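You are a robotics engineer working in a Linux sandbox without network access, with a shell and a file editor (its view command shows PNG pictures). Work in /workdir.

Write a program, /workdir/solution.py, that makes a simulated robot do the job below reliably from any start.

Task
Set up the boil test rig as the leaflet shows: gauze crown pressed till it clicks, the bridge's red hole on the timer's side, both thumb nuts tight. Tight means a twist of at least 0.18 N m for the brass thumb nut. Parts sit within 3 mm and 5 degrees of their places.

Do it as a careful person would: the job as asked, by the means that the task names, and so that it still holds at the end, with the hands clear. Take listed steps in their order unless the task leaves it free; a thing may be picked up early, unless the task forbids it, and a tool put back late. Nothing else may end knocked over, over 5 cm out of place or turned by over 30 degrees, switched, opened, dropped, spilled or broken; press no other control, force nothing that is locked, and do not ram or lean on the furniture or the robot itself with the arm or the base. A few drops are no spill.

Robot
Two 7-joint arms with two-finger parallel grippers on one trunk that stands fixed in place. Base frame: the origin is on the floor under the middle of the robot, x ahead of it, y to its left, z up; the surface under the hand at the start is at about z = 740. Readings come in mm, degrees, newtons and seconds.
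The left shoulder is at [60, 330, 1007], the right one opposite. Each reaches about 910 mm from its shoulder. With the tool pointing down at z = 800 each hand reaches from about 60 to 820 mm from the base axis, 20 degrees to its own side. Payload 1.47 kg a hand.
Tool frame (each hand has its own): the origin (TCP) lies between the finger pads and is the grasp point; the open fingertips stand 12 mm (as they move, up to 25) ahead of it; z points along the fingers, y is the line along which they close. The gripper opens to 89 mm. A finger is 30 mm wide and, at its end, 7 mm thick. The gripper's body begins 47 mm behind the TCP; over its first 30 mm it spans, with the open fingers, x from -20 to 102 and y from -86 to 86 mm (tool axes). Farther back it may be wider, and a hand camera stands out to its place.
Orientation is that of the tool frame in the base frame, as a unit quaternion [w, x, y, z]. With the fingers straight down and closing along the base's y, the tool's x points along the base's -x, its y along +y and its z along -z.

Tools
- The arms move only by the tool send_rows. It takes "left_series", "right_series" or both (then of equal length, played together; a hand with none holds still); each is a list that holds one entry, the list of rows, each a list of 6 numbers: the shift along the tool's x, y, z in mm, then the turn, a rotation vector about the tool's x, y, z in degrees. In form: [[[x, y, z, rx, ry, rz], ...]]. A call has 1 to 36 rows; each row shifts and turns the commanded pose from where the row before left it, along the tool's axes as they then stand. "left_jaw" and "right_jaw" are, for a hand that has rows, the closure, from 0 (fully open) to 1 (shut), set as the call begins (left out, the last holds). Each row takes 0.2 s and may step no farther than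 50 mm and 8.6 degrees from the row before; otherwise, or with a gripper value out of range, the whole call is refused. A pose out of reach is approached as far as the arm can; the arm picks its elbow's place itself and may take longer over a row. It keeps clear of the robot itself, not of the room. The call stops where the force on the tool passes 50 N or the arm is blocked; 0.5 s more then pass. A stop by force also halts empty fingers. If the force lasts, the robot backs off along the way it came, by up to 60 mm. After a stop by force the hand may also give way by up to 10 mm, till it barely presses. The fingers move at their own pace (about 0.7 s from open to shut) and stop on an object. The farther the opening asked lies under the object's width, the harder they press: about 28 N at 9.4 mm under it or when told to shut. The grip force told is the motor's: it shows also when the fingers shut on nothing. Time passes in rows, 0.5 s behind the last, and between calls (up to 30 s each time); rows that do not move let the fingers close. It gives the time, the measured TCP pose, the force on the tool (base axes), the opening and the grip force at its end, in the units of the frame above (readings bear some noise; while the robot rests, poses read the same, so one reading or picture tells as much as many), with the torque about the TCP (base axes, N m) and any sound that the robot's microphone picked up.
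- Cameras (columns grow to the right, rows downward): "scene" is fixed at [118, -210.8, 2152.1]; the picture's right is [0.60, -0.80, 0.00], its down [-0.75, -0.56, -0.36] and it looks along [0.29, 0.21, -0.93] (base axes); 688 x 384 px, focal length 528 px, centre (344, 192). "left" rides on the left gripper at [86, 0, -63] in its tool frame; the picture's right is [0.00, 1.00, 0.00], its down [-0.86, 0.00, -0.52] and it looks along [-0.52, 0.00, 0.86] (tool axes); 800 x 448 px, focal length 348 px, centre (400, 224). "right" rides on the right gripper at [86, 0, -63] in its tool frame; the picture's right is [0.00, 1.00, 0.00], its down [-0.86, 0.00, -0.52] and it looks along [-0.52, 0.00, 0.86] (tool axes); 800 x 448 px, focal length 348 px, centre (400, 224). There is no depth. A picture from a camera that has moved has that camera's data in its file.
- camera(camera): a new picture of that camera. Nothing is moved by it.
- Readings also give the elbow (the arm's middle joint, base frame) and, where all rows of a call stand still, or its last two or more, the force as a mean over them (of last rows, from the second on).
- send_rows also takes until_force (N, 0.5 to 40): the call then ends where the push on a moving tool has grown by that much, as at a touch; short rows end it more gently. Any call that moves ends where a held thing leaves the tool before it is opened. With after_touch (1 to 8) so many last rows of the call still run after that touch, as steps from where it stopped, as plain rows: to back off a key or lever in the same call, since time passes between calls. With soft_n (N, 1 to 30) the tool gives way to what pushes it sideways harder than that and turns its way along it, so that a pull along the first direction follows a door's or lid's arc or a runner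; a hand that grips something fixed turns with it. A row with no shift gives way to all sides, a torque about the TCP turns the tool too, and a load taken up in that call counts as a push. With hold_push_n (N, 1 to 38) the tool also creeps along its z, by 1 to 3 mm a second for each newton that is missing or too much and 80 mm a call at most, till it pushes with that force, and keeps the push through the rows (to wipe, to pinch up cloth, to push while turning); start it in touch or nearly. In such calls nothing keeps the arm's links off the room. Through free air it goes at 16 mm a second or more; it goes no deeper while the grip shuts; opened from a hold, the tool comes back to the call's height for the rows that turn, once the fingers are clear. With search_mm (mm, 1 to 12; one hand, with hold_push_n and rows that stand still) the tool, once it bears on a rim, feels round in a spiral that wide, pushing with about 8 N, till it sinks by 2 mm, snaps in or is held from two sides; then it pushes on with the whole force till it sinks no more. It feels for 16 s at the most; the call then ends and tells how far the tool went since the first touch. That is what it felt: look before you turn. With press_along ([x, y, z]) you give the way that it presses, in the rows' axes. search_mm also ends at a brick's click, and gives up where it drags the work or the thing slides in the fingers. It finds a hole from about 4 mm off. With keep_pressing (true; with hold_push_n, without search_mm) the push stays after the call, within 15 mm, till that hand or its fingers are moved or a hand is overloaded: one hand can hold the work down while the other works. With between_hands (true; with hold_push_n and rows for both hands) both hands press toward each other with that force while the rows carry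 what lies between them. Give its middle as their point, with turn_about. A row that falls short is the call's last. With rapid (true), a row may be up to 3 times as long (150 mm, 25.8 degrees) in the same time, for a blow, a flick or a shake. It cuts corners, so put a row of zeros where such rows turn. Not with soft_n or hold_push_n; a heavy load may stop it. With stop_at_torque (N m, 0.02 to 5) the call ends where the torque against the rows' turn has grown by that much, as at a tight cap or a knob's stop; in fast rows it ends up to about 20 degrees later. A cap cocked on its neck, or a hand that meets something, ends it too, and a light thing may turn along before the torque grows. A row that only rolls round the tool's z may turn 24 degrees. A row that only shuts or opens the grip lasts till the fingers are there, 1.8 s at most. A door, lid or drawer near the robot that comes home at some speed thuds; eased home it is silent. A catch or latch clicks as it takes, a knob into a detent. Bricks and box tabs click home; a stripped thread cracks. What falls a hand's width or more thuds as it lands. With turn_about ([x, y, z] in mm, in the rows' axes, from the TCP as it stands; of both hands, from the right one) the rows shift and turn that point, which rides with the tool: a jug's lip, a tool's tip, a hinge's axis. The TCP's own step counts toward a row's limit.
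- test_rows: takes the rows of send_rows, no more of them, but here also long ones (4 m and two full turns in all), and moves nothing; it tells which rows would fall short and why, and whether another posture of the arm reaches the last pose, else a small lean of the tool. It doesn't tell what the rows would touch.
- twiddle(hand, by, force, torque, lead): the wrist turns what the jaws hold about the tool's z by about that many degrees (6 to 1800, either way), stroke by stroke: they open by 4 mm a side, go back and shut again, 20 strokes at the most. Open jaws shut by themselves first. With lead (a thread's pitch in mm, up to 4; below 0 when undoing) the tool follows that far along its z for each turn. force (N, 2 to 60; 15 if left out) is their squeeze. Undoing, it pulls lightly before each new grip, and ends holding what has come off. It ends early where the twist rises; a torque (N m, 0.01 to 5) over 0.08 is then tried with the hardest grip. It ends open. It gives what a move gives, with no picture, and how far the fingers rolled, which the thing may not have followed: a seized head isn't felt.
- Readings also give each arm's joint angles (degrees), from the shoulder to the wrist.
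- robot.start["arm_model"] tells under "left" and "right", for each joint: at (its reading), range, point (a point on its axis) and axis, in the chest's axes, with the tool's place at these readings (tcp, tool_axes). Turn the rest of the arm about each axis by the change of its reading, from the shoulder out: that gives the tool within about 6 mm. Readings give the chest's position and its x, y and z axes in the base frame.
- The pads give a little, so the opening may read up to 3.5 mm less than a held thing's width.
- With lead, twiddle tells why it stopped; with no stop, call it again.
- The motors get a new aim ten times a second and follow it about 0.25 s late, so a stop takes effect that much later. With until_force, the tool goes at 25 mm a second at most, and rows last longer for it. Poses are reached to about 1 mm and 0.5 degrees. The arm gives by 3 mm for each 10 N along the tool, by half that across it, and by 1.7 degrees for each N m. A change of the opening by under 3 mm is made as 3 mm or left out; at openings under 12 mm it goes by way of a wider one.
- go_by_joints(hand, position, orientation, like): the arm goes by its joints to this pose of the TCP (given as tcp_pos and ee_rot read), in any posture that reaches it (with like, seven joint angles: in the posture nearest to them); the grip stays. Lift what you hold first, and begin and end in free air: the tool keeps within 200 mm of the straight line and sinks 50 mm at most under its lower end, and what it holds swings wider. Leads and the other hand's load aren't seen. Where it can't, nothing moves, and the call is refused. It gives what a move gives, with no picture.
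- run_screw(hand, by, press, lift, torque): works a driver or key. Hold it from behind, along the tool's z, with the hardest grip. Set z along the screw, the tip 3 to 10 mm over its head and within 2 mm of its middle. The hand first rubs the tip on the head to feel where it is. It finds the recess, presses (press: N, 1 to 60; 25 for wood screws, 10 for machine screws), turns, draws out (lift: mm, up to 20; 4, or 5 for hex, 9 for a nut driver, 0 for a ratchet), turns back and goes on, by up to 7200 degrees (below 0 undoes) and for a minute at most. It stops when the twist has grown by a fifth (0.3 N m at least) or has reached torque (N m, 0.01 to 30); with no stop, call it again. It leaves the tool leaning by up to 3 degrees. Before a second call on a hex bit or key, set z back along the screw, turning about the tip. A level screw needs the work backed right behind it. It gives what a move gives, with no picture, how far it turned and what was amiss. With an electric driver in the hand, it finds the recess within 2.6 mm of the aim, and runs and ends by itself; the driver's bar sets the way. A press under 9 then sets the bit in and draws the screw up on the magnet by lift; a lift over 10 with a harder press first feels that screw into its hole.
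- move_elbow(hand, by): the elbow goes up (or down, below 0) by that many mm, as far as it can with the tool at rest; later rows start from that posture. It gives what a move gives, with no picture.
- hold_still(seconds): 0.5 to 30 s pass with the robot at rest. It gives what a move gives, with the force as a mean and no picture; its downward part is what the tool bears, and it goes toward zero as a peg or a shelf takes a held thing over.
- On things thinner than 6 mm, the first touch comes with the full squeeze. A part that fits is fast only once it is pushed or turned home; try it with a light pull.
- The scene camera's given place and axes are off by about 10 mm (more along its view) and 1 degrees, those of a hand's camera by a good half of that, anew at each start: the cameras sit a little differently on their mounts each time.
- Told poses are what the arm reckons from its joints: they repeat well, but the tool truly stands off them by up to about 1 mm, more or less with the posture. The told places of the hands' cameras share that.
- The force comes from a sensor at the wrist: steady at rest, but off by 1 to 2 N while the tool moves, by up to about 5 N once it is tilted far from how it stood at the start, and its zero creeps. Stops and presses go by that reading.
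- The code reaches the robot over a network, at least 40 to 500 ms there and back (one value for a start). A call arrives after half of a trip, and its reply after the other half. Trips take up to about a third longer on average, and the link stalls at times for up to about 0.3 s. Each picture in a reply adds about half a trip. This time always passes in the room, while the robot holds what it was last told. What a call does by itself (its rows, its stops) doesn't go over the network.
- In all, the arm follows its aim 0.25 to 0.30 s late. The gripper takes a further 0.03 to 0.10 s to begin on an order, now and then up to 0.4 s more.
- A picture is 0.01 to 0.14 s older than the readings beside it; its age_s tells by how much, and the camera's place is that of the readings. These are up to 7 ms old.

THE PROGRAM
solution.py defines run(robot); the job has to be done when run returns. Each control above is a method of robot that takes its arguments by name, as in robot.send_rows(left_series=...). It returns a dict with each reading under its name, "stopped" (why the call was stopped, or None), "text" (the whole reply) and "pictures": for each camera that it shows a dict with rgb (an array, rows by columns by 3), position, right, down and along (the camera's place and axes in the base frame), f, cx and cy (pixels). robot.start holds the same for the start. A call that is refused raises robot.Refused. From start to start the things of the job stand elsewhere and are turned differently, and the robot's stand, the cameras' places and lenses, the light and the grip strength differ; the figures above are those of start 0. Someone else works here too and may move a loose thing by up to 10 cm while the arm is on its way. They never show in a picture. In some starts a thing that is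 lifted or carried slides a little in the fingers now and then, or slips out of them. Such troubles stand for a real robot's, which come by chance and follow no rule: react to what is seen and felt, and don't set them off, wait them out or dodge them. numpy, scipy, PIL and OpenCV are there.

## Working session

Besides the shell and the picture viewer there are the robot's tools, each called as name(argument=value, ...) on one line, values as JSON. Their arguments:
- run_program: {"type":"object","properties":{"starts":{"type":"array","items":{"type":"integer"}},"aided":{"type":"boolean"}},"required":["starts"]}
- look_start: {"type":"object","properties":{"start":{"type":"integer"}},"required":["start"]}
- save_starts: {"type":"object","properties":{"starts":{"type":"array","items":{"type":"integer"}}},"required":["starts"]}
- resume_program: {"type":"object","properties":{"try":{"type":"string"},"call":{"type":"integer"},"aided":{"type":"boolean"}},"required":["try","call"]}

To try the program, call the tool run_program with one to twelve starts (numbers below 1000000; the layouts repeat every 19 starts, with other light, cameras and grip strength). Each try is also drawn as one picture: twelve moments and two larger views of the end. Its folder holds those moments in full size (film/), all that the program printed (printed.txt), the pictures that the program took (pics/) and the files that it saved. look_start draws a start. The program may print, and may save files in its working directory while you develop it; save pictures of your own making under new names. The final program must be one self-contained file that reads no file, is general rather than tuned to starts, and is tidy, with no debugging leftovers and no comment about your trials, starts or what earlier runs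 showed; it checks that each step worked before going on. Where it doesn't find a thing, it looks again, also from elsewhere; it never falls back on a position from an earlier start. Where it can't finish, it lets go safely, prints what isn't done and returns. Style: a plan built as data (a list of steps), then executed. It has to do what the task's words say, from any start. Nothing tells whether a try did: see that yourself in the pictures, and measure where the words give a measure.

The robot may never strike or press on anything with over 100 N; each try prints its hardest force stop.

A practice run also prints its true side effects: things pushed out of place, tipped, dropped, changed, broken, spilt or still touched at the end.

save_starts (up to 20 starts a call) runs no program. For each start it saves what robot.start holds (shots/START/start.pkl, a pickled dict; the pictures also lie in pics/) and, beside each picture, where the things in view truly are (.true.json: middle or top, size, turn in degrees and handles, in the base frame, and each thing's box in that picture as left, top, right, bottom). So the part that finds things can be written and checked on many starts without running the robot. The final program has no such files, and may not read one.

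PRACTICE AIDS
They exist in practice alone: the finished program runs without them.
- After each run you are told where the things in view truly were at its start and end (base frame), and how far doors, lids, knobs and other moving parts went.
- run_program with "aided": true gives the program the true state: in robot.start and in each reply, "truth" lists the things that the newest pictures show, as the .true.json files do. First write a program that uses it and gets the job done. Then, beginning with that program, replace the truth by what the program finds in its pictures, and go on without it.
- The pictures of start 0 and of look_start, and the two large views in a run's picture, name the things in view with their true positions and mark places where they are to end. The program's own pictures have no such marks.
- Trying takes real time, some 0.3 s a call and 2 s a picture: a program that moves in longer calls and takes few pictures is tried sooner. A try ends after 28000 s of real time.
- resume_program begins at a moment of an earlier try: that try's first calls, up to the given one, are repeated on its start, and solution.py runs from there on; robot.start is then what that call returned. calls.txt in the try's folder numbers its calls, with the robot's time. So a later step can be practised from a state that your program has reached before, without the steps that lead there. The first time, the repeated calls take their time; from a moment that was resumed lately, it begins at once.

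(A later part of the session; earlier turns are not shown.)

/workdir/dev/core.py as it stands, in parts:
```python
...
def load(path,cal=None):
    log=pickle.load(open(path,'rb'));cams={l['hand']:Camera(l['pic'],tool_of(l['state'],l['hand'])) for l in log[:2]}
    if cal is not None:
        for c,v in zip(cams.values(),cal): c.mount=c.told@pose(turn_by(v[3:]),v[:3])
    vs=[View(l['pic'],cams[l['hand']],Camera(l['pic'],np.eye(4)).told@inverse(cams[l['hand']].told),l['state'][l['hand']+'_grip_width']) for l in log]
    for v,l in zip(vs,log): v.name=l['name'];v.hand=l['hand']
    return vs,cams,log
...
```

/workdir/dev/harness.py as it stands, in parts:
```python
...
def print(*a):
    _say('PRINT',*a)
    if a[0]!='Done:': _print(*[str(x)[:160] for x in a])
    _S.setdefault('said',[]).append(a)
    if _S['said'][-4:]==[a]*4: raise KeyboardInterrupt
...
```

```bash
cd /workdir; cat src/40_arm.py | head -180; cat src/48_plan.py; cat dev/build.sh; ls dev
```

```text
# ---------------------------------------------------------------- arms

DOWN = np.diag([-1.0, 1.0, -1.0])    # fingers straight down, the camera on the robot's side
OPEN, LENS, GAZE = 88.9, np.array([86.0, 0, -63]), unit(np.array([-.52, 0, .86]))
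APPROACH = 40.0                      # how far the hand comes and leaves along its fingers
WRIST = 85.0                         # how far the arm stands out round its sixth joint
PLATE_HEIGHT = 762.0                 # a first guess, till a hand has touched the plate
JOINT_LIMITS = np.array([(-80, -80, -30, 37, -110, 12, -168), (85, 100, 30, 160, 110, 160, 168)], float)


class Trouble(Exception):
    """A step did not go as planned; it is tried again from what is then seen."""


def facing(yaw, pitch=0.0):
    return spin(Z, yaw) @ spin(Y, -np.asarray(pitch, float)) @ DOWN


def line(A, B, gap):
    """Poses from A to B, without A, no farther apart than a row may step."""
    distance, turn = apart(A, B)
    count = int(max(distance / gap, turn / 7.5)) + 1
    return [blend(A, B, (k + 1) / count) for k in range(count)]


def corners(*poses):
    """Straight stretches from pose to pose, each with a pause at its end so that the corner is not cut."""
    return [T for A, B in zip(poses, poses[1:]) if max(apart(A, B)) > 3 for T in (*line(A, B, 30), B)]


class Arm:
    """One arm with its hand and camera. Poses are given in the rig's frame."""

    def __init__(self, robot, hand):
        self.robot, self.hand, self.side = robot, hand, 1 if hand == "left" else -1
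        self.reply, self.rig = robot.start, shift(PLATE_HEIGHT * Z)
        self.camera = Camera(robot.start["pictures"][hand], self.rig @ self.tool)
        self.load = self.hold = None    # the thing in the hand, and its pose in the tool frame
        self.clicked = False            # whether a click was heard since the hand came to its work
        self.tried = []                 # tool poses planned for the step at hand; those that recur grow dear
        model = robot.start["arm_model"][hand]
        chest = pose(np.transpose(robot.start["chest axes"]), robot.start["chest position"])
        self.zero, self.pivots = np.array(model["at"]), carry(chest, model["point"])
        self.axes = unit(np.array(model["axis"]) @ chest[:3, :3].T)
        self.tip = chest @ pose(Rotation.from_matrix(np.transpose(model["tool_axes"])).as_matrix(), model["tcp"])

    def reading(self, name):
        return np.array(self.reply[f"{self.hand}_{name}"])

    @property
    def tool(self):
        R = Rotation.from_quat(np.roll(self.reading("ee_rot"), -1)).as_matrix()
        return inverse(self.rig) @ pose(R, self.reading("tcp_pos"))

    @property
    def width(self):
        return float(self.reading("grip_width"))

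    @property
    def gripping(self):
        return self.reading("grasp_force") > .5 and self.width > 1.5

    @property
    def twisted(self):
        """Whether the upper arm has rolled away from the posture with the elbow up."""
        return abs(self.reading("joint angles")[2]) > JOINT_LIMITS[1, 2]

    @property
    def overstretched(self):
        """Whether the elbow has gone through straight, from where rows do not bring it back."""
        return self.reading("joint angles")[3] < 24

    def forward(self, joints):
        """Tool poses for rows of joint angles, with a point on each joint's axis and its direction."""
        T, pivots, axes = np.tile(inverse(self.rig), (len(joints), 1, 1)), [], []
        for pivot, axis, angles in zip(self.pivots, self.axes, (joints - self.zero).T):
            pivots.append(T[:, :3, :3] @ pivot + T[:, :3, 3])
            axes.append(T[:, :3, :3] @ axis)
            T = T @ swing(spin(axis, angles), pivot)
        return T @ self.tip, np.stack(pivots, 1), np.stack(axes, 1)

    def solve(self, goals, rounds=14):
        """Joint angles with the elbow up that come closest to the goals, and how far they fall short."""
        reach, turn = (self.rig @ goals)[:, :2, 3] - self.pivots[0, :2], -(self.rig @ goals)[:, :2, 0]
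        bearing, yaw = (self.side * np.degrees(np.arctan2(v[:, 1], v[:, 0])) for v in (reach, turn))
        joints = np.tile([0.0, 25, 0, 95, 0, 70, 0], (len(goals), 1))
        joints[:, 0], joints[:, 6] = -bearing, (yaw - bearing) % 360 - 180
        for _ in range(rounds):
            T, pivots, axes = self.forward(joints)
            twist = Rotation.from_matrix(goals[:, :3, :3] @ T[:, :3, :3].swapaxes(1, 2)).as_rotvec()
            error = np.c_[goals[:, :3, 3] - T[:, :3, 3], 200 * twist]
            J = np.dstack([np.cross(axes, T[:, None, :3, 3] - pivots), 200 * axes])
            J[:, 2] = 0
            J[:, 3] *= (joints[:, 3:4] > JOINT_LIMITS[0, 3]) | ((J[:, 3] * error).sum(1, keepdims=True) > 0)
            step = np.degrees(np.linalg.solve(J @ J.swapaxes(1, 2) + 60 * np.eye(7), J @ error[..., None])[..., 0])
            joints += step / np.maximum(1, np.abs(step).max(1, keepdims=True) / 35)
            joints[:, 6] = (joints[:, 6] + 180) % 360 - 180
            joints[:, :6] = np.clip(joints[:, :6], *JOINT_LIMITS[:, :6])
        return joints, np.linalg.norm(error, axis=1)

    def nearest(self, goal, lean=0, limit=300):
        """The goal, leaned outward and then drawn towards the shoulder, as far as needed for the arm to reach it."""
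        inward = unit((carry(inverse(self.rig), self.pivots[1]) - goal[:3, 3]) * (1, 1, 0))
        leaned = swing(spin(np.cross(Z, inward), np.arange(lean + 1)), goal[:3, 3]) @ goal
        goals = np.vstack([leaned, shift(np.multiply.outer(np.arange(0, limit, 6), inward)) @ leaned[-1]])
        return goals[np.argmax(self.solve(goals, 20)[1] < .5)]

    def strain(self, goals):
        """A cost of each goal that grows towards the joints' limits and the other arm; infinite out of reach."""
        if not len(goals):
            return np.zeros(0)
        joints, short = self.solve(goals)
        room = np.minimum(joints - JOINT_LIMITS[0], JOINT_LIMITS[1] - joints)
        across = np.maximum(-self.side * (self.rig @ goals)[:, 1, 3], 0)
        costs = 3 * np.exp(-np.abs(room[:, 3:]) / 10).sum(1) + (across / 140) ** 2
        return np.where((short < .5) & (room[:, 6] > 0) & (across < 280), costs, np.inf)

    def wrist_room(self, tools, points):
        """How far the wrist keeps from the points at each tool pose; it comes low only where the hand leans."""
        gaps, leaning = np.full(len(tools), np.inf), angle(tools[:, :3, 2], -Z) > 15
        if leaning.any():
            wrists = self.forward(self.solve(tools[leaning])[0])[1][:, 5]
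            wrists = [wrists, wrists - APPROACH * tools[leaning, :3, 2]]
            gaps[leaning] = cKDTree(points).query(wrists, distance_upper_bound=2 * WRIST)[0].min(0) - WRIST
        return gaps

    def send(self, poses, width=None, **options):
        """Sends the tool through poses that are a row apart, keeping them in reach. Tells why it stopped, if it did."""
        if width is not None:
            options[f"{self.hand}_jaw"] = float(np.clip(1 - width / OPEN, 0, 1))
        poses = [self.nearest(T, limit=36) if short > .5 else T for T, short in zip(poses, self.solve(np.array(poses), 20)[1])]
        for first in range(0, len(poses), 36):
            chain = np.array([self.tool, *poses[first:first + 36]])
            steps = inverse(chain[:-1]) @ chain[1:]
            rows = np.c_[steps[:, :3, 3], turn_of(steps[:, :3, :3])].round(3)
            self.reply = self.robot.send_rows(**{f"{self.hand}_series": [rows.tolist()]}, **options)
            self.clicked |= "heard: snap" in self.reply["text"] or "heard: click" in self.reply["text"]
            if self.reply["stopped"]:
                break
        return self.reply["stopped"]

    def move(self, goal, gap=25, **options):
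        return self.send(line(self.tool, goal, gap), **options)

    def grip(self, width):
        """Sets the fingers, and waits till they are there or have shut on something."""
        self.send([self.tool], width)
        for _ in range(2):
            if self.width < width - 2.5 or (self.width > width + 2.5 and not self.gripping):
                self.send([self.tool] * 2)

    def weigh(self):
        """The force that pulls the tool down at rest."""
        self.reply = self.robot.hold_still(seconds=1.5)
        return -self.reading("contact_force")[2]

    def fold(self, goal):
        """Goes by the joints into the posture with the elbow up, from whichever the arm is in."""
        T = self.rig @ goal
        self.reply = self.robot.go_by_joints(
            hand=self.hand, position=T[:3, 3].tolist(), like=self.solve(goal[None], 40)[0][0].tolist(),
            orientation=np.roll(Rotation.from_matrix(T[:3, :3]).as_quat(), 1).tolist())

    def view(self):
        picture = self.robot.camera(camera=self.hand)["pictures"][self.hand]
        return View(picture, self.camera, self.tool, self.width)

    def reframe(self, T, views):
        """Takes a pose as the rig's frame from now on; gives the views in it."""
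        self.rig = self.rig @ T
        return [view.within(T) for view in views]


# ---------------------------------------------------------------- the plan

@dataclass(frozen=True)
class Step:
    text: str
    part: str
    seat: tuple          # x, y, z and yaw of the part in the rig's frame
    host: str            # the thing by which the seat is found
    entry: float         # how far above its seat the part first meets something
    drop: float = 0.0    # how far above its seat it may be let go
    finish: str = ""     # what makes it fast

    @property
    def pose(self):
        return pose(spin(Z, self.seat[3]), self.seat[:3])


PLAN = [
    Step("heat pad in the inner ring", "pad", (0, 0, 0, 0), "plate", 3.4),
    Step("burner cup on the pad", "cup", (0, 0, 8, 0), "pad", 4),
    Step("wick in the cup", "wick", (0, 0, 11.3, 0), "cup", 13, drop=2.2),
    Step("gauze crown clicked onto the cup", "crown", (0, 0, 19.5, 0), "cup", 11, drop=2, finish="press"),
    Step("mesh stand round the burner", "stand", (0, 0, 0, 0), "plate", 36),
    Step("pot on the stand", "pot", (0, 0, 56.3, 0), "stand", 6),
    Step("lid on the pot", "lid", (0, 0, 108.6, 0), "pot", 6),
    Step("far windscreen in the groove", "screen", (0, 0, 0, 0), "plate", 6.2),
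    Step("near windscreen in the groove", "screen", (0, 0, 0, 180), "plate", 6.2),
    Step("left post in its socket", "post", (0, SOCKET_Y, 0, 0), "plate", 28, drop=2),
    Step("right post in its socket", "post", (0, -SOCKET_Y, 0, 0), "plate", 28, drop=2),
    Step("bridge on the posts, red hole on the timer's side", "bridge", (0, 0, 140, 0), "plate", 18, drop=1),
    Step("left thumb nut tight", "nut", (0, SOCKET_Y, 150, 0), "bridge", 8, drop=7, finish="tighten"),
    Step("right thumb nut tight", "nut", (0, -SOCKET_Y, 150, 0), "bridge", 8, drop=7, finish="tighten"),
    Step("blue thermometer in the blue hole", "blue", (0, 0, 74, 0), "bridge", 78, drop=6),
    Step("red thermometer in the red hole", "red", (0, RED_Y, 52, 0), "bridge", 100, drop=6),
    Step("timer in its frame", "timer", (*FRAME_AT, 0, 0), "plate", 5, drop=1),
]
TOLERANCE = (2.7, 3.8)     # mm and degrees; the task allows a little more


def nearest_alike(name, seat, T):
    """Of the poses in which a thing fills a seat, the one nearest to T."""
    if RESTS[name][1]:
        return min(seat @ turns_of(name), key=lambda U: apart(U, T)[1])
    return pose(turn_onto(T[:3, 2], seat[:3, 2]) @ T[:3, :3], seat[:3, 3])


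def sits(thing, step, above=0.0, slack=1):
    """Whether a thing is in its seat, or up to so far above it, within so many times the tolerance."""
    seat = nearest_alike(thing.name, step.pose, thing.pose)
    off = thing.middle - middles_of(thing.shape, seat)
    off[2] -= np.clip(off[2], 0, above)
    return np.linalg.norm(off) < slack * TOLERANCE[0] and apart(seat, thing.pose)[1] < slack * TOLERANCE[1]
#!/bin/bash
# dev build: src + harness + extra python lines given as arguments
cd /workdir; cat src/*.py dev/harness.py > solution.py; for l in "$@"; do echo "$l" >> solution.py; done; python3 -m py_compile solution.py && rm -rf __pycache__
audit.py
ba.py
bel.py
build.sh
cal2.npy
cal_s0.npy
cal_s1.npy
cal_s10.npy
cal_s11.npy
cal_s12.npy
cal_s13.npy
cal_s14.npy
cal_s15.npy
cal_s16.npy
cal_s17.npy
cal_s18.npy
cal_s2.npy
cal_s3.npy
cal_s4.npy
cal_s5.npy
cal_s6.npy
cal_s7.npy
cal_s8.npy
cal_s9.npy
chk.py
chk2.py
clouds.pkl
core.py
det
det.py
det2.py
det3.py
dims.py
drops.py
ed.py
fin.py
harness.py
ins.py
ins2.py
kin.py
lay.py
lg.sh
moves.py
ortho.py
plan.py
prof.py
rig_s0.npy
rig_s1.npy
rig_s10.npy
rig_s11.npy
rig_s12.npy
rig_s13.npy
rig_s14.npy
rig_s15.npy
rig_s16.npy
rig_s17.npy
rig_s18.npy
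rig_s2.npy
rig_s3.npy
rig_s4.npy
rig_s5.npy
rig_s6.npy
rig_s7.npy
rig_s8.npy
rig_s9.npy
sets.py
sheet.py
state.py
surv.py
svviews.py
t.py
t1.py
xlib.py
```

```bash
cd /workdir; grep -h "slipped out" runs/0{2,3}*/printed.txt 2>/dev/null | sed 's/.*the \([a-z]*\) slipped.*/\1/' | sort | uniq -c; grep -l "post slipped" runs/*/printed.txt runs/*/log.txt 2>/dev/null| head; cat dev/harness.py | head -90; grep -n "RESTS = " -A 14 src/*.py | head -30
```

```text
      1 blue
      1 bridge
      1 nut
      1 pad
      1 pot


# ================= dev harness
import pickle as _pk, time as _tm, traceback as _tb, sys as _sys, os as _os, re as _re
np.set_printoptions(precision=1,suppress=True,linewidth=250)
_log=open('log.txt','w');_S=dict(n=0,depth=0,t0=_tm.time(),pics=[],job=None,t=0,truth=None,sup=[])
_NAMES={'cream heat pad':'pad','blue burner cup':'cup','black felt wick':'wick','tall mesh pot stand':'stand','tapered test pot':'pot','vented test pot lid':'lid','half windscreen':'screen','square post':'post','thermometer bridge':'bridge','blue dial thermometer':'blue','red dial thermometer':'red','yellow timer':'timer','gauze crown':'crown','brass thumb nut':'nut'}
def _say(*a): _log.write(_re.sub(r'(?<=\S) +',' ',('%4d %s'%(_S['n'],' '*_S['depth'])+' '.join(map(str,a)))).replace('[ ','[')+'\n');_log.flush()
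_print=print
def print(*a):
    _say('PRINT',*a)
    if a[0]!='Done:': _print(*[str(x)[:160] for x in a])
    _S.setdefault('said',[]).append(a)
    if _S['said'][-4:]==[a]*4: raise KeyboardInterrupt
def _vec(T): return np.r_[T[:3,3],turn_of(T[:3,:3])]
def _err(name,T):
    s=SHAPES[name].skin;c=carry(_S['job'].arms[0].rig@T,(s.min(0)+s.max(0))/2);ts=[t for t in _S['truth'] or [] if _NAMES.get(t['name'])==name]
    if not ts: return ''
    t=min(ts,key=lambda t:np.linalg.norm(c-t['centre']));return 'err%s t%.0f/%d'%((c-t['centre']).round(1),angle(T[:3,2],Z),t['tilt'])
def _fmt(v):
    if isinstance(v,np.ndarray): return str(_vec(v)) if v.shape==(4,4) else str(v) if v.size<9 else 'arr%s'%(v.shape,)
    if isinstance(v,(float,np.floating)): return '%.2f'%v
    if isinstance(v,list) and v and type(v[0]).__name__=='View': return '%dviews'%len(v)
    if isinstance(v,(tuple,list)): return '('+' '.join(_fmt(x) for x in v[:8])+')'
    n=type(v).__name__
    if n=='Thing': return '<%s %s t%.0f>'%(v.name,v.middle.round(1),angle(v.pose[:3,2],Z))
    if n=='Arm': return v.hand
    if n=='Step': return repr(v.text[:14])
    if n=='Move':
        R=(inverse(v.thing.pose)@v.take)[:3,:3]
        return 'Move(%s %s c%.1f w%.0f p%.0f lean%.0f/%.0f %s)'%(v.arm.hand,v.thing.name,v.cost,v.width,np.degrees(np.arctan2(-R[2,0],-R[2,2])),angle(v.take[:3,2],-Z),angle(v.leave[:3,2],-Z),'seat' if v.seats else 'STAGE')
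    return n if n in('View','Job','Search','Shape') else str(v)
class _Proxy:
    def __init__(s,r): s.r=r;s.start=r.start;s.Refused=r.Refused
    def __getattr__(s,name):
        def call(**kw):
            _S['n']+=1
            try: r=getattr(s.r,name)(**kw)
            except s.r.Refused as e: _say('REFUSED',name,e);raise
            _S['t']=r.get('time',_S['t'])
            if name=='camera':
                h=kw['camera'];a=[a for a in _S['job'].arms if a.hand==h][0];p=dict(r['pictures'][h]);p.pop('rgb');_S['truth']=r.get('truth')
                _S['pics'].append(dict(n=_S['n'],hand=h,pic=p,truth=r.get('truth'),tool=a.tool,width=a.width,rig=a.rig,mount=a.camera.mount,wood=a.camera.wood,load=a.load and a.load.name,hold=a.hold,things=[(t.name,t.pose,t.loose) for t in _S['job'].things]))
                return r
            h=_S['h']=kw.get('hand') or ('left' if 'left_series' in kw else 'right' if 'right_series' in kw else _S['h']);a=[a for a in _S['job'].arms if a.hand==h][0]
            extra=[_re.sub(r' \((left|right) hand\): the force on the tool changed by as much.*',' TOUCH',x)[:400] for x in r['text'].split('\n') if x and not x.startswith(('left_','right_','chest','time')) and 'joints allow a turn' not in x]
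            opts={k:(np.round(v,2) if k!='hand' else v) for k,v in kw.items() if 'series' not in k and k not in('position','orientation','like','press_along','hand')}
            if h+'_tcp_pos' in r and (opts.keys()-{h+'_jaw'} or extra or r['stopped'] or len(kw.get(h+'_series',[[]])[0])<2 or VERBOSE):
                _say('.',h[0],name.replace('send_rows',''),*['%s=%s'%kv for kv in opts.items()],'p',carry(inverse(a.rig),r[h+'_tcp_pos']).round(1),'F',np.array(r[h+'_contact_force']),'w',r[h+'_grip_width'],r[h+'_grasp_force'],*extra,*(['STOPPED=',r['stopped'],'T',r[h+'_ft_torque']] if name=='twiddle' else []),*(['J',r[h+'_joint angles']] if VERBOSE else []))
            return r
        return call
def _trace(cls,name,before=False,post=None):
    f=getattr(cls,name,None)
    if f is None: return
    def g(*a,**k):
        args=' '.join(_fmt(x) for x in a[1:])
        if before: _say('>',name,args,'[%.0fs/%.0fs]'%(_S['t'],_tm.time()-_S['t0']))
        _S['depth']+=1;_S['sup']=[];r=None
        try: r=f(*a,**k)
        finally:
            _S['depth']-=1
            if not before or r is not None or post: _say('<',name,'' if before or post else args,_fmt(r) if r is not None and type(r).__name__!='View' else '',post(*a) if post else '',*_S['sup'][:7]);_S['sup']=[]
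        return r
    setattr(cls,name,g)
_support=support
def support(shape,T,views,scene=()):
    r=_support(shape,T,views,scene);f=_sys._getframe(1)
    while f.f_code.co_name.startswith('<'): f=f.f_back
    if f.f_code.co_name in('take','calibrate'): _say('support','%.2f/%d'%r,_vec(T)[:3])
    elif f.f_code.co_name not in('belief','best','missing'): _S['sup'].append('%.2f'%r[0]+('/%d'%r[1])*(not _S['sup']))
    return r
VERBOSE=False;RESUME=None;STOP=None
for _n in 'do take nudge lay insert survey review tighten press'.split(): _trace(Job,_n,True)
_trace(Job,'calibrate',True,lambda j,a:'%s %s'%(_vec(a.rig),_vec(inverse(a.camera.told)@a.camera.mount)))
_trace(Job,'locate',False,lambda j,t:_fmt(t)+_err(t.name,t.pose))
_trace(Job,'examine',False,lambda j,t,v:'')
_trace(Job,'inspect',False,lambda j,a,**k:'%s %s'%(_vec(inverse(a.hold)),_err(a.load.name,a.tool@a.hold)))
_trace(Job,'check',False,lambda j,a,t,s:_fmt(t)+' off %.1f %.1f '%apart(nearest_alike(t.name,s.pose,t.pose),t.pose)+_err(t.name,t.pose))
for _n in 'seat_of lower catch'.split(): _trace(Job,_n,False,lambda *a:'')
_ft=Job.foot
def _foot(job,arm,tool,widths):
    T=_ft(job,arm,tool,widths)
    if apart(T,tool)[0]>1 and angle(tool[:3,2],-Z)>3: _say('foot',arm.hand[0],_vec(tool)[:3],'lean %.0f back %.0f'%(angle(tool[:3,2],-Z),apart(T,tool)[0]))
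    return T
Job.foot=_foot
_ms=Job.missing
def _missing(job,thing,views):
    r=_ms(job,thing,views)
    if r: _say('MISSING',_fmt(thing),_err(thing.name,thing.pose))
    return r
src/25_models.py:118:RESTS = {
src/25_models.py-119-    "plate": ((0,), 360), "leaflet": ((30,), 360), "pad": ((0, 180), 0), "cup": ((0, 180, 90), 0),
src/25_models.py-120-    "wick": ((0, 90), 0), "crown": ((0, 180), 0), "stand": ((0, 180, 90), 180), "pot": ((0, 180, 90), 360),
src/25_models.py-121-    "lid": ((0, 147), 0), "screen": ((0, 90, -90, 45), 360), "post": ((0, 90), 90), "bridge": ((0, 180), 360),
src/25_models.py-122-    "nut": ((0, 180, 90), 0), "blue": ((0, 90, 80, 180), 0), "red": ((0, 90, 82, 180), 0), "timer": ((0, 180, 90), 360),
src/25_models.py-123-}
src/25_models.py-124-
src/25_models.py-125-
src/25_models.py-126-def twins(yaws=(0,), height=0.0):
src/25_models.py-127-    """Turns about z and, for a thing of that height, the same turns upside down."""
src/25_models.py-128-    turns = pose(spin(Z, yaws))
src/25_models.py-129-    return np.vstack([turns, turns @ swing(spin(X, 180), height / 2 * Z)]) if height else turns
src/25_models.py-130-
src/25_models.py-131-
src/25_models.py-132-# Turns after which a thing looks nearly the same.
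```

```bash
cd /workdir; ls runs | tail -30 | tr '\n' ' '; ls runs/031_start81 | head -30 | tr '\n' ' '; grep -h "slipped out" runs/*/log.txt 2>/dev/null | grep PRINT | sed 's/.*the \([a-z]*\) slipped.*/\1/' | sort | uniq -c;  sed -n 90,140p dev/harness.py | cut -c1-260
```

```text
029_start51 029_start52 029_start55 029_start56 029_start63 029_start67 030_start39 030_start44 030_start45 030_start46 030_start47 030_start48 030_start49 030_start51 030_start52 030_start55 030_start56 030_start63 031_start76 031_start77 031_start78 031_start79 031_start80 031_start81 031_start83 031_start85 031_start88 031_start91 031_start92 031_start94 calls.txt ck0.pkl ck1.pkl ck10.pkl ck11.pkl ck12.pkl ck13.pkl ck14.pkl ck15.pkl ck16.pkl ck2.pkl ck3.pkl ck4.pkl ck5.pkl ck6.pkl ck7.pkl ck8.pkl ck9.pkl film film.png log.txt pics pics.pkl printed.txt solution.py       1 blue
      1 bridge
      1 nut
      1 pad
      1 pot
      1 wick
    return r
Job.missing=_missing
_sw=Job.swing_to
def _swing(job,arm,goal,*a,**k):
    try: return _sw(job,arm,goal,*a,**k)
    except Trouble: _say('SWING FAILED goal',_vec(goal),'at',_vec(arm.tool),'J',arm.reading('joint angles'),'want',arm.solve(goal[None],30)[0][0],arm.reply['text'][:300].replace('\n',' | '));raise
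Job.swing_to=_swing
def _checkpoint(job,k):
    _pk.dump(dict(k=k,n=_S['n'],things=[(t.name,t.pose,t.loose,t.clicked) for t in job.things],arms=[dict({f:getattr(a,f) for f in('rig','zero','pivots','axes','tip')},mount=a.camera.mount,wood=a.camera.wood,reply={x:y for x,y in a.reply.items() if x!='picture
    _pk.dump(_S['pics'],open('pics.pkl','wb'));_say('CHECKPOINT',k)
_init=Job.__init__
def _newinit(s,robot):
    _S['job']=s
    if RESUME: robot.start=_pk.load(open('/workdir/shots/0/start.pkl','rb'))
    _init(s,robot)
Job.__init__=_newinit
_survey=Job.survey
def _newsurvey(job):
    if not RESUME:
        _survey(job);_say(*[_fmt(t) for t in job.things[3:]]);return True
    c=_pk.load(open('/workdir/runs/'+RESUME,'rb'));_S['n']=c['n'];_S['k0']=c['k']
    job.things=[Thing(t[0],t[1],None,t[3]) for t in c['things']]
    for s in PLAN[:c['k']]: min((t for t,u in zip(job.things,c['things']) if t.name==s.part and not u[2]),key=lambda t:np.linalg.norm(t.middle-middles_of(t.shape,s.pose))).step=s
    for a,d in zip(job.arms,c['arms']):
        a.camera.mount=d.pop('mount');a.camera.wood=d.pop('wood');a.__dict__.update(d)
    return True
_unfold=Job.unfold
Job.unfold=lambda job: RESUME or _unfold(job)
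Job.survey=_newsurvey
_do=Job.do
def _newdo(job,step):
    k=PLAN.index(step)
    _checkpoint(job,k)
    if k==STOP: raise KeyboardInterrupt
    return _do(job,step)
Job.do=_newdo
_run=run
def run(robot):
    try: _run(_Proxy(robot))
    except KeyboardInterrupt: pass
    except BaseException: _say(_tb.format_exc());_print('EXC',_tb.format_exc()[-300:])
    _pk.dump(_S['pics'],open('pics.pkl','wb'));_print('calls',_S['n'],'sim %.0f real %.0f cpu %.0f'%(_S['t'],_tm.time()-_S['t0'],_tm.process_time()))
PROFILE=False
_run2=run
def run(robot):
    if not PROFILE: return _run2(robot)
    import cProfile,resource
    p=cProfile.Profile(_tm.process_time);p.runcall(_run2,robot);p.dump_stats('prof.out');_print('rss',resource.getrusage(0).ru_maxrss//1024)
```

```bash
cd /workdir; for d in runs/03[01]*; do echo "$d: $(grep PRINT $d/log.txt | grep -v 'Done:' | sed 's/.*PRINT //; s/^[^:]*: //' | grep -v '^calls' | cut -c1-70 | tr '\n' ';')"; done | cut -c1-420
```

```text
runs/030_start39: the wick does not show in its seat;the wick is not to be found;no hand can get at the wick;no hand can get at the wick;no hand can get at the wick;no hand can get at the wick;
runs/030_start44: 
runs/030_start45: the pad does not show where it was;the fingers did not get round the screen;the left hand did not get where it was sent;the left hand did not get where it was sent;
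runs/030_start46: 
runs/030_start47: the stand does not show in its seat;the pot slipped out of the fingers;stopped in row 1 (right hand): the held thing left the tool; the comma;the bridge slipped out of the fingers;stopped in row 7 (right hand): the held thing left the tool; the comma;stopped in row 19 (right hand): the held thing left the tool; the comm;the red does not go into its seat;
runs/030_start48: the blue slipped out of the fingers;
runs/030_start49: the pad slipped out of the fingers;
runs/030_start51: stopped in row 9 (left hand): the held thing left the tool; the comman;
runs/030_start52: the pot does not show in its seat;the pot does not show in its seat;the pot does not show in its seat;
runs/030_start55: 
runs/030_start56: 
runs/030_start63: the bridge does not show where it was;
runs/031_start76: the right hand did not get where it was sent;the right hand did not get where it was sent;the right hand did not get where it was sent;the right hand did not get where it was sent;
runs/031_start77: stopped in row 15 (left hand): the held thing left the tool; the comma;
runs/031_start78: stopped in row 25 (right hand): the held thing left the tool; the comm;
runs/031_start79: the lid does not show where it was;
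runs/031_start80: 
runs/031_start81: stopped in row 9 (right hand): the held thing left the tool; the comma;no hand can get at the timer;no hand can get at the timer;no hand can get at the timer;no hand can get at the timer;
runs/031_start83: the nut does not get tight;
runs/031_start85: stopped in row 7 (left hand): the held thing left the tool; the comman;stopped in row 8 (right hand): the held thing left the tool; the comma;stopped in row 17 (left hand): the held thing left the tool; the comma;
runs/031_start88: the screen does not go into its seat;the post does not show in its seat;
runs/031_start91: 
runs/031_start92: 
runs/031_start94: the wick did not come up;
```

```bash
cd /workdir; grep -h "PRINT.*held thing left" runs/*/log.txt | sed 's/.*PRINT //; s/:.*//' | sort | uniq -c; grep -n "PRINT" runs/031_start88/log.txt | grep -v Done; grep -n "PRINT" runs/031_start83/log.txt | grep -v Done; cat dev/lg.sh
```

```text
      1 far windscreen in the groove
      3 left thumb nut tight
      2 near windscreen in the groove
      1 pot on the stand
      1 red thermometer in the red hole
      2 right thumb nut tight
      4 timer in its frame
      2 wick in the cup
240: 336 PRINT near windscreen in the groove: the screen does not go into its seat
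287: 393 PRINT left post in its socket: the post does not show in its seat
353: 472 PRINT right thumb nut tight: the nut does not get tight
#!/bin/bash
# dev/lg.sh RUN FROM TO : log between calls
awk -v a=$2 -v b=$3 '$1>=a && $1<=b' /workdir/runs/$1/log.txt | grep -v "examine\|CHECKPOINT\|seat_of" | cut -c1-${4:-200}
```

```bash
cd /workdir; dev/lg.sh 031_start88 300 412 170 | head -110
```

```text
 302 < locate 3views <screen [113.3 269.1 29.5] t7>err[0.7 -0.8 0.2] t7/8
 302 > take Move(left screen c5.8 w3 p-32 lean25/32 seat) [1022s/2483s]
 304 support 0.67/118 [115.3 234.5 -16.8]
 305 . l until_force=5 p [156. 280.1 80.4] F [-0.8 -0.2 -0.9] w 16.1 0.0
 306 . l left_jaw=1.0 p [155.9 280.3 79.9] F [-0.9 -0.2 -1.1] w 3.6 25.1
 307 < inspect [44.1 -39. 97.7 53.5 -140.9 14.5] err[1.5 1.6 -2.4] t6/8 0.18/91 0.22 0.33 0.17 0.18 0.14 0.30
 308 . l until_force=12 p [156. 280.1 110.6] F [-1. 0. -1.5] w 1.6 23.7
 309 < inspect [44.1 -39. 97.7 53.5 -140.9 14.5] err[-0.4 -5.5 12.2] t6/5 0.10/79 0.10 0.12 0.11 0.13 0.17 0.11
 309 > insert Move(left screen c5.8 w3 p-32 lean25/32 seat) 'near windscree' [1039s/2500s]
 311 < inspect [44.1 -39. 97.7 53.5 -140.9 14.5] err[4.1 -2.4 11.5] t1/3 0.13/79 0.15 0.14 0.17 0.23 0.15 0.16
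 312 . l until_force=4.0 p [-43.8 38.3 126.3] F [-0.9 0. -1.1] w 1.6 24.0
 313 < inspect [44.1 -39. 97.7 53.5 -140.9 14.5] err[3.8 -3.1 12.1] t0/2 0.20/36 0.24 0.28 0.23 0.23 0.24 0.24
 314 . l until_force=3.0 p [-43.8 39.4 113.8] F [-0.8 -0.4 -0.7] w 1.6 24.0 stopped in row 5 TOUCH
 314 < lower 16.04 
 316 < inspect [44.1 -39. 97.7 53.5 -140.9 14.5] err[4.6 -1.6 11.2] t0/0 0.16/36 0.16 0.21 0.17 0.20 0.16 0.21
 317 . l until_force=3.0 p [-44.1 38.6 113.9] F [-1. -0.4 -0.7] w 1.6 23.5 stopped in row 5 TOUCH
 317 < lower 16.14 
 319 < inspect [44.1 -39. 97.7 53.5 -140.9 14.5] err[4. -1.9 10.4] t0/0 0.11/35 0.18 0.21 0.21 0.21 0.22 0.23
 320 . l until_force=3.0 p [-44.8 38.8 113.9] F [-0.9 0. -0.9] w 1.6 24.1 stopped in row 5 TOUCH
 320 < lower 16.14 
 322 < inspect [44.1 -39. 97.7 53.5 -140.9 14.5] err[4.2 -1.9 10.9] t0/1 0.22/37 0.25 0.25 0.25 0.25 0.24 0.24
 323 . l until_force=3.0 p [-44.3 39.6 114.1] F [-1. 0. -1.] w 1.6 24.1 stopped in row 5 TOUCH
 323 < lower 16.34 
 325 < inspect [44.1 -39. 97.7 53.5 -140.9 14.5] err[4.5 -1.7 11.7] t0/1 0.12/34 0.11 0.19 0.10 0.13 0.15 0.18
 326 . l until_force=3.0 p [-43.2 37.8 113.9] F [-0.4 0.2 -0.5] w 1.6 23.7 stopped in row 5 TOUCH
 326 < lower 16.14 
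 328 < inspect [44.1 -39. 97.7 53.5 -140.9 14.5] err[4.8 -1.5 11. ] t0/1 0.21/37 0.19 0.26 0.23 0.22 0.26 0.22
 329 . l until_force=3.0 p [-44.8 39.8 113.9] F [-0.9 0.1 -0.7] w 1.6 24.3 stopped in row 5 TOUCH
 329 < lower 16.14 
 331 < inspect [44.1 -39. 97.7 53.5 -140.9 14.5] err[4.7 -1.6 10.3] t0/1 0.24/35 0.25 0.25 0.22 0.24 0.29 0.30
 332 . l until_force=3.0 p [-46.6 37.5 114.1] F [-0.9 0.2 -0.6] w 1.6 23.9 stopped in row 5 TOUCH
 332 < lower 16.34 
 334 < inspect [44.1 -39. 97.7 53.5 -140.9 14.5] err[4.6 -2.3 10.9] t0/1 0.20/38 0.22 0.28 0.21 0.26 0.21 0.26
 335 . l until_force=3.0 p [-42.2 40. 113.9] F [-1.3 -0.5 -0.7] w 1.6 24.2 stopped in row 5 TOUCH
 335 < lower 16.14 
 336 PRINT near windscreen in the groove: the screen does not go into its seat
 336 > lay left [11.5 246.3 87.7 106.4 -112.9 29. ] 1.60 [1084s/2592s]
 336 foot l [-41.8 41.5 125.9] lean 31 back 14
 338 . l until_force=3.0 p [11.9 245.9 97.8] F [-0.5 -0.3 -0.8] w 1.6 24.1 stopped in row 11 TOUCH
 338 < lower 16.04 
 339 . l left_jaw=0.84 p [11.8 246.1 97.8] F [-0.5 0. -1.3] w 14.8 0.1
 346 < locate 3views <screen [-14.7 270. 33.3] t0>err[-0. 0. 0.6] t0/0
 346 > take Move(left screen c3.0 w3 p0 lean0/0 seat) [1113s/2647s]
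 348 support 0.64/202 [-47.1 249.5 -10. ]
 349 . l until_force=5 p [10.9 251.7 87.3] F [-0.9 0. -1.1] w 15.6 0.0
 350 . l left_jaw=1.0 p [10.8 251.7 87.2] F [-0.8 -0.1 -1.1] w 3.6 25.5
 351 < inspect [50.9 -29.1 97.3 89.6 -156. -0.3] err[0.7 -0.4 0.4] t0/0 0.61/187 0.62 0.62 0.62 0.31 0.29 0.62
 352 . l until_force=12 p [11. 251.2 117.2] F [-0.8 0. -1.6] w 3.6 25.6
 353 < inspect [50.9 -29.1 97.3 89.6 -156. -0.3] err[0.9 0.1 0.4] t0/0 0.66/187 0.67 0.67 0.65 0.33 0.28 0.67
 353 > insert Move(left screen c3.0 w3 p0 lean0/0 seat) 'near windscree' [1133s/2671s]
 355 < inspect [51.2 -28.6 96.9 90.5 -155. 0.2] err[0.2 -0.6 -0.2] t1/0 0.25/187 0.66 0.70 0.37 0.38 0.38 0.71
 356 . l until_force=4.0 p [-51.3 28.6 124.1] F [-0.9 0.2 -1.4] w 3.6 25.0
 357 < inspect [51.5 -28.2 95.5 91.1 -155. -0.4] err[0.4 0.5 -0.2] t1/1 0.55/122 0.65 0.65 0.55 0.38 0.37 0.65
 358 . l until_force=3.0 p [-51.5 28.4 95.5] F [-1. 0.3 -0.5] w 3.6 24.7 stopped in row 9 TOUCH
 358 < lower -0.06 
 359 . l left_jaw=0.9 p [-51.4 28.4 95.8] F [-0.8 0.2 -0.1] w 8.1 0.1
 363 . l left_jaw=0.0 p [-98.7 0.2 167.7] F [-1. 0.1 -1.1] w 88.9 0.1
 366 < check <screen [-38.2 0.1 43.3] t0> off 0.4 0.4 err[0.9 0.6 0.6] t0/0 0.67/330 0.39 0.43 0.35 0.38 0.67 0.47
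 366 PRINT Done: near windscreen in the groove
 366 > do 'left post in i' [1173s/2748s]
 371 . r right_jaw=0.0 p [-116. -376.7 193. ] F [-0.6 0. -0.6] w 88.4 0.0
 374 . r go_by_joints p [-24.6 -324.6 240.4] F [-1.2 0.4 -0.1] w 88.4 0.0
 376 < locate 3views <post [-85.3 -325. 69.5] t0>err[0.2 0.6 0.1] t0/0
 376 > take Move(right post c0.4 w14 p-8 lean8/8 seat) [1204s/2784s]
 376 foot r [-85.3 -331.7 160.5] lean 8 back 14
 378 support 0.60/107 [-85. -326.3 -10. ]
 379 . r until_force=5 p [-84.7 -327.6 119.7] F [-1. 0.3 -0.7] w 26.5 0.1
 380 . r right_jaw=0.96 p [-84.8 -327.7 120. ] F [-1. 0.2 -0.4] w 14.0 23.9
 381 < inspect [-0.1 -1.2 129.9 -123.2 -123.2 -8.8] err[0.7 -0.8 0.2] t0/0 0.54/65 0.58 0.52 0.55 0.51 0.49 0.55
 382 . r until_force=12 p [-85.3 -327.8 165.1] F [-0.9 0.1 -0.9] w 14.0 23.8
 383 < inspect [-0.1 -1.2 129.8 -123.3 -123.1 -8.8] err[0.3 -0.9 0.4] t0/0 0.60/76 0.61 0.60 0.57 0.56 0.57 0.61
 383 > insert Move(right post c0.4 w14 p-8 lean8/8 seat) 'left post in i' [1220s/2808s]
 385 < inspect [0.2 -1.2 129.6 -123.2 -122.9 -8.4] err[-0.7 0.2 3.4] t0/0 0.56/76 0.57 0.58 0.57 0.53 0.53 0.57
 386 . r until_force=3.0 p [-1.9 95.1 132.2] F [-1. -0.1 -0.1] w 14.0 24.0 stopped in row 17 TOUCH
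 386 < lower 2.54 
 387 . r right_jaw=0.7 p [-1.9 95.2 132.3] F [-0.8 0. -0.4] w 27.3 0.1
 393 < check <post [0.9 96.5 78.5] t2> off 4.1 8.7 err[1.3 2.1 -0.9] t2/0 0.48/277 0.36 0.44 0.07 0.37 0.46 0.43
 393 PRINT left post in its socket: the post does not show in its seat
 400 < locate 3views <post [-0. 95.4 79.2] t0>err[0.4 1. -0.1] t0/0
 405 < check <post [-0.3 95.5 79.9] t0> off 0.9 0.5 err[0.1 1.1 0.5] t0/0 0.48/436 0.26 0.45 0.30 0.21 0.48 0.47
 405 PRINT Done: left post in its socket
 405 > do 'right post in ' [1293s/2933s]
 411 < locate 3views <post [-84.9 -255.4 69.5] t0>err[0.5 0.2 0.1] t0/0
 411 > take Move(right post c0.1 w14 p-0 lean0/0 seat) [1312s/2968s]
```

```bash
cd /workdir; dev/lg.sh 031_start83 445 505 230 | head -70
```

```text
 446 < locate 3views <nut [-220.2 -59.3 -1.7] t0>err[-0.4 -0.6 0.6] t0/0
 446 > take Move(right nut c1.1 w30 p0 lean0/0 seat) [1484s/3465s]
 448 support 0.54/83 [-219.8 -58.6 -10. ]
 449 . r until_force=5 p [-219.9 -59.1 19.7] F [-0.3 0.6 -1. ] w 42.4 0.1
 450 . r right_jaw=0.78 p [-220. -59.1 19.7] F [-0.3 0.4 -0.9] w 29.6 24.0
 451 < inspect [0. -0.9 30.3 -126.2 -126.2 -2.3] err[-0.1 -0.3 -1. ] t2/0 0.46/75 0.55 0.57 0.13 0.13 0.22 0.55
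 452 . r until_force=12 p [-219.7 -58.7 50.1] F [-0.2 0.5 -1.4] w 29.6 23.6
 453 < inspect [0. -0.9 30.3 -126.2 -126.2 -2.3] err[-0.8 0.1 -0.6] t2/0 0.57/75 0.59 0.60 0.12 0.10 0.26 0.59
 453 > insert Move(right nut c1.1 w30 p0 lean0/0 seat) 'right thumb nu' [1503s/3486s]
 455 . r hold_still seconds=1.5 p [0.7 -96.5 216.7] F [-0.4 0.6 -1.3] w 29.6 23.6
 456 < inspect [0. -0.9 30.3 -126.2 -126.2 -2.3] err[-0.5 -0.2 -1. ] t2/0 0.48/75 0.51 0.53 0.12 0.14 0.24 0.48
 457 . r until_force=3.0 p [0.6 -95.5 187.1] F [-0.7 0.5 -0.9] w 29.6 23.6 stopped in row 9 TOUCH
 457 < lower 6.80 
 458 . r hold_push_n=3.0 p [0.1 -93.8 186. ] F [-0.6 -0.2 2.4] w 29.2 22.8
 459 . r until_force=4 p [-0.2 -94. 187.3] F [-0.4 0.3 -3.2] w 29.2 22.9 stopped in row 4 TOUCH
 460 . r until_force=9.0 p [0.4 -93.6 186.1] F [-1.8 0.1 2. ] w 29.2 22.7
 460 < catch True 
 461 . r right_jaw=0.52 p [0.5 -93.6 183.3] F [-0.5 0.5 -0.8] w 42.4 0.1
 462 > tighten <nut [0.8 -94.5 164.1] t0> 'right thumb nu' [1524s/3531s]
 465 . r until_force=9.0 p [0.7 -94.9 180.8] F [-0.2 0.3 -0.7] w 45.6 0.0
 466 . r twiddle by=240 torque=0.26 lead=1.25 p [0.1 -94.8 180.1] F [-0.4 0.4 -0.6] w 44.0 0.0 fingers rolled: 240.0 strokes: 2 STOPPED= None T [-0.09, -0.08, 0.02]
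 467 . r until_force=9.0 p [1.3 -94. 180.2] F [-0.1 0.4 -1.5] w 44.0 0.0 right hand out of reach, approached as far as the arm can: row 7 (row 7: joint 7 at its end (1 is at the shoulder); short by 0.0 mm and 4.0 degrees)
 468 . r twiddle by=240 torque=0.26 lead=1.25 p [0.8 -94. 179.3] F [-0.4 0.5 -1. ] w 44.8 0.0 fingers rolled: 240.0 strokes: 3 STOPPED= None T [-0.09, -0.06, 0.02]
 469 . r until_force=9.0 p [0.6 -94.2 181.6] F [0. 0.2 -0.7] w 44.8 0.0
 470 . r twiddle by=240 torque=0.26 lead=1.25 p [0.7 -93.6 180.5] F [-0.2 0.5 -0.7] w 44.0 0.0 fingers rolled: 240.0 strokes: 2 STOPPED= None T [-0.09, -0.05, 0.02]
 471 . r until_force=9.0 p [2.5 -101.4 190.6] F [0.2 1. 5.1] w 45.2 1.0 right hand out of reach, approached as far as the arm can: row 7 (row 7: joint 7 at its end (1 is at the shoulder); short by 2.0 mm and 4.0 degrees) stopped i
 472 . r p [3. -102.3 190.4] F [0.5 0.9 4.1] w 45.2 0.7 right hand out of reach, approached as far as the arm can: row 1 (row 1: joint 7 at its end (1 is at the shoulder); short by 1.0 mm and 7.0 degrees)
 472 PRINT right thumb nut tight: the nut does not get tight
 473 . r p [1.8 -103.2 196.9] F [-0.4 0.3 -0.7] w 44.0 0.0 right hand out of reach, approached as far as the arm can: row 1 (row 1: joint 7 at its end (1 is at the shoulder); short by 14.0 mm and 0.0 degrees)
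 474 . r right_jaw=0.0 p [1.1 -102.9 200.8] F [-0.6 0.2 -0.6] w 88.8 0.0 right hand out of reach, approached as far as the arm can: row 1 (row 1: joint 7 at its end (1 is at the shoulder); short by 40.0 mm and 6.0 degrees)
 475 . r go_by_joints p [-14.2 -89.2 240.3] F [0. 0.6 -0.7] w 88.8 0.2
 476 . r p [-14.2 -88.9 235.1] F [-0.2 0.8 -0.5] w 88.8 0.1
 482 < locate 3views <nut [-0.2 -95.1 161. ] t0>err[-0.3 0.1 -1.7] t0/0
 482 > tighten <nut [-0.2 -95.1 161. ] t0> 'right thumb nu' [1614s/3654s]
 485 . r until_force=9.0 p [1. -94.8 181. ] F [0. 0.2 -0.5] w 46.0 0.1
 486 . r twiddle by=240 torque=0.26 lead=1.25 p [-0.6 -94.7 180.3] F [-0.2 0.7 -0.7] w 44.0 0.1 fingers rolled: 240.0 strokes: 2 STOPPED= None T [-0.12, -0.03, 0.02]
 487 . r until_force=9.0 p [0.8 -96.2 180.1] F [0. 0.8 -0.8] w 44.0 0.1 right hand out of reach, approached as far as the arm can: row 7 (row 7: joint 7 at its end (1 is at the shoulder); short by 0.0 mm and 4.0 degrees)
 488 . r twiddle by=240 torque=0.26 lead=1.25 p [0.4 -94.9 179.7] F [-0.3 0.4 -0.8] w 44.8 0.1 fingers rolled: 240.0 strokes: 3 STOPPED= None T [-0.08, -0.06, 0.03]
 489 . r until_force=9.0 p [0.5 -94.5 179.8] F [-0.3 0.7 -0.8] w 44.8 0.0
 490 . r twiddle by=240 torque=0.26 lead=1.25 p [-0.4 -94.2 178.9] F [-0.2 0.8 -0.8] w 44.4 0.1 fingers rolled: 240.0 strokes: 2 STOPPED= None T [-0.14, -0.05, 0.01]
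 491 . r until_force=9.0 p [0.3 -94.1 179. ] F [-0.4 0.1 -1.3] w 44.4 0.1 right hand out of reach, approached as far as the arm can: row 7 (row 7: joint 7 at its end (1 is at the shoulder); short by 0.0 mm and 4.0 degrees)
 492 . r twiddle by=240 torque=0.26 lead=1.25 p [-0.2 -94.2 178.4] F [-0.2 0.2 -0.7] w 45.2 0.1 fingers rolled: 240.0 strokes: 3 STOPPED= None T [-0.06, -0.05, 0.03]
 493 . r until_force=9.0 p [1.4 -95.2 180.3] F [-0.1 0.2 -0.6] w 45.2 0.1
 494 . r twiddle by=240 torque=0.26 lead=1.25 p [2.1 -94.5 179.7] F [0. 0.5 -0.7] w 44.4 0.0 fingers rolled: 240.0 strokes: 2 STOPPED= None T [-0.1, -0.02, 0.02]
 495 . r until_force=9.0 p [1.7 -95.8 180.8] F [-0.2 0.7 -0.9] w 44.4 0.1 right hand out of reach, approached as far as the arm can: row 7 (row 7: joint 7 at its end (1 is at the shoulder); short by 0.0 mm and 7.0 degrees)
 496 . r twiddle by=240 torque=0.26 lead=1.25 p [0.5 -95.8 180.5] F [-0.4 0.2 -0.8] w 45.6 0.1 fingers rolled: 87.0 strokes: 3 stopped: the twist at the wrist rose to the torque asked for STOPPED= the twist at the wrist rose to th
 498 . r right_jaw=0.84 p [0.9 -95.7 205.4] F [-0.5 0.3 -0.9] w 13.6 0.0
 499 . r until_force=9.0 p [0.7 -95.4 189.9] F [-0.6 -0.1 6.5] w 13.6 0.1
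 503 . r go_by_joints p [-0.1 -101.8 240.4] F [-0.2 0.3 -0.4] w 88.4 0.0
 504 . r p [-0.7 -101.9 236.3] F [-0.3 0.4 -0.4] w 88.4 0.0
```

```bash
cd /workdir; sed -n '464,474p' runs/031_start83/calls.txt | cut -c1-250; python3 - <<'E'
import pickle,glob,numpy as np
exec(open('/workdir/dev/core.py').read())
recs=pickle.load(open('/workdir/runs/031_start83/pics.pkl','rb'))
for r in recs:
    if 460<r['n']<486: print(r['n'],r['hand'],r['tool'][:3,3].round(),np.degrees(np.arctan2(-r['tool'][1,0],-r['tool'][0,0])).round())
E
grep -c "joint 7 at its end" runs/03[01]*/log.txt | tr '\n' ' '; grep -h "twiddle" runs/031_start78/log.txt | cut -c1-200 | head -12
```

```text
464 1531.5 s camera
465 1533.3 s send_rows
466 1542.5 s twiddle
467 1544.7 s send_rows
468 1570.9 s twiddle
469 1576.2 s send_rows
470 1585.0 s twiddle
471 1587.3 s send_rows
472 1588.2 s send_rows
473 1590.0 s send_rows
474 1591.4 s send_rows
464 right [  0. -95. 205.] -90.0
477 right [-14. -89. 235.] -20.0
480 right [  -1. -111.  235.] 80.0
482 right [ -6. -95. 237.] 180.0
484 right [ -0. -95. 206.] -90.0
runs/030_start39/log.txt:0 runs/030_start44/log.txt:0 runs/030_start45/log.txt:5 runs/030_start46/log.txt:0 runs/030_start47/log.txt:0 runs/030_start48/log.txt:0 runs/030_start49/log.txt:0 runs/030_start51/log.txt:0 runs/030_start52/log.txt:0 runs/030_start55/log.txt:4 runs/030_start56/log.txt:4 runs/030_start63/log.txt:0 runs/031_start76/log.txt:0 runs/031_start77/log.txt:0 runs/031_start78/log.txt:5 runs/031_start79/log.txt:4 runs/031_start80/log.txt:4 runs/031_start81/log.txt:4 runs/031_start83/log.txt:8 runs/031_start85/log.txt:0 runs/031_start88/log.txt:4 runs/031_start91/log.txt:4 runs/031_start92/log.txt:0 runs/031_start94/log.txt:4  443 . l twiddle by=240 torque=0.26 lead=1.25 p [0.6 95.3 179.8] F [-0.2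 0.4 -0.7] w 44.8 0.1 fingers rolled: 240.0 strokes: 3 STOPPED= None T [-0.06, -0.02, 0.0]
 445 . l twiddle by=240 torque=0.26 lead=1.25 p [-0.8 94.7 179.3] F [0.2 0.4 -0.7] w 44.8 0.0 fingers rolled: 240.0 strokes: 3 STOPPED= None T [-0.06, 0.03, 0.0]
 447 . l twiddle by=240 torque=0.26 lead=1.25 p [-0.3 95.5 180.4] F [0. 0.1 -0.8] w 44.5 0.1 fingers rolled: 240.0 strokes: 3 STOPPED= None T [-0.03, 0.01, 0.01]
 449 . l twiddle by=240 torque=0.26 lead=1.25 p [0. 95.5 180.2] F [-0.1 0.5 -0.7] w 44.5 0.0 fingers rolled: 240.0 strokes: 3 STOPPED= None T [-0.07, -0.02, 0.01]
 451 . l twiddle by=240 torque=0.26 lead=1.25 p [-0.9 95.2 180. ] F [0. 0.5 -0.8] w 44.5 0.1 fingers rolled: 240.0 strokes: 3 STOPPED= None T [-0.07, 0.0, 0.01]
 453 . l twiddle by=240 torque=0.26 lead=1.25 p [-0.2 94.6 180.7] F [-0.1 0.4 -0.9] w 44.5 0.1 fingers rolled: 240.0 strokes: 3 STOPPED= None T [-0.07, -0.03, 0.01]
 455 . l twiddle by=240 torque=0.26 lead=1.25 p [-0.8 95.4 179.3] F [0.1 0.3 -0.8] w 44.5 0.0 fingers rolled: 240.0 strokes: 3 STOPPED= None T [-0.04, 0.02, 0.01]
 457 . l twiddle by=240 torque=0.26 lead=1.25 p [-0.2 94.5 180.6] F [0.2 0.2 -0.8] w 44.5 0.1 fingers rolled: 240.0 strokes: 3 STOPPED= None T [-0.04, 0.04, 0.01]
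 459 . l twiddle by=240 torque=0.26 lead=1.25 p [0.8 94.7 180.3] F [0. 0.2 -0.6] w 44.0 0.1 fingers rolled: 182.0 strokes: 4 stopped: the twist at the wrist rose to the torque asked for STOPPED= the t
 494 . r twiddle by=240 torque=0.26 lead=1.25 p [1. -94. 179.1] F [0.2 0.8 -0.3] w 44.8 0.0 fingers rolled: 240.0 strokes: 2 STOPPED= None T [-0.12, 0.04, -0.02]
 496 . r twiddle by=240 torque=0.26 lead=1.25 p [0.7 -93.7 178.2] F [-0.1 0.9 -0.2] w 44.8 0.0 fingers rolled: 240.0 strokes: 3 STOPPED= None T [-0.13, 0.0, -0.01]
 498 . r twiddle by=240 torque=0.26 lead=1.25 p [2.6 -93.9 179.1] F [-0.2 0.9 -0.3] w 44.8 0.1 fingers rolled: 240.0 strokes: 2 STOPPED= None T [-0.12, -0.03, -0.02]
```

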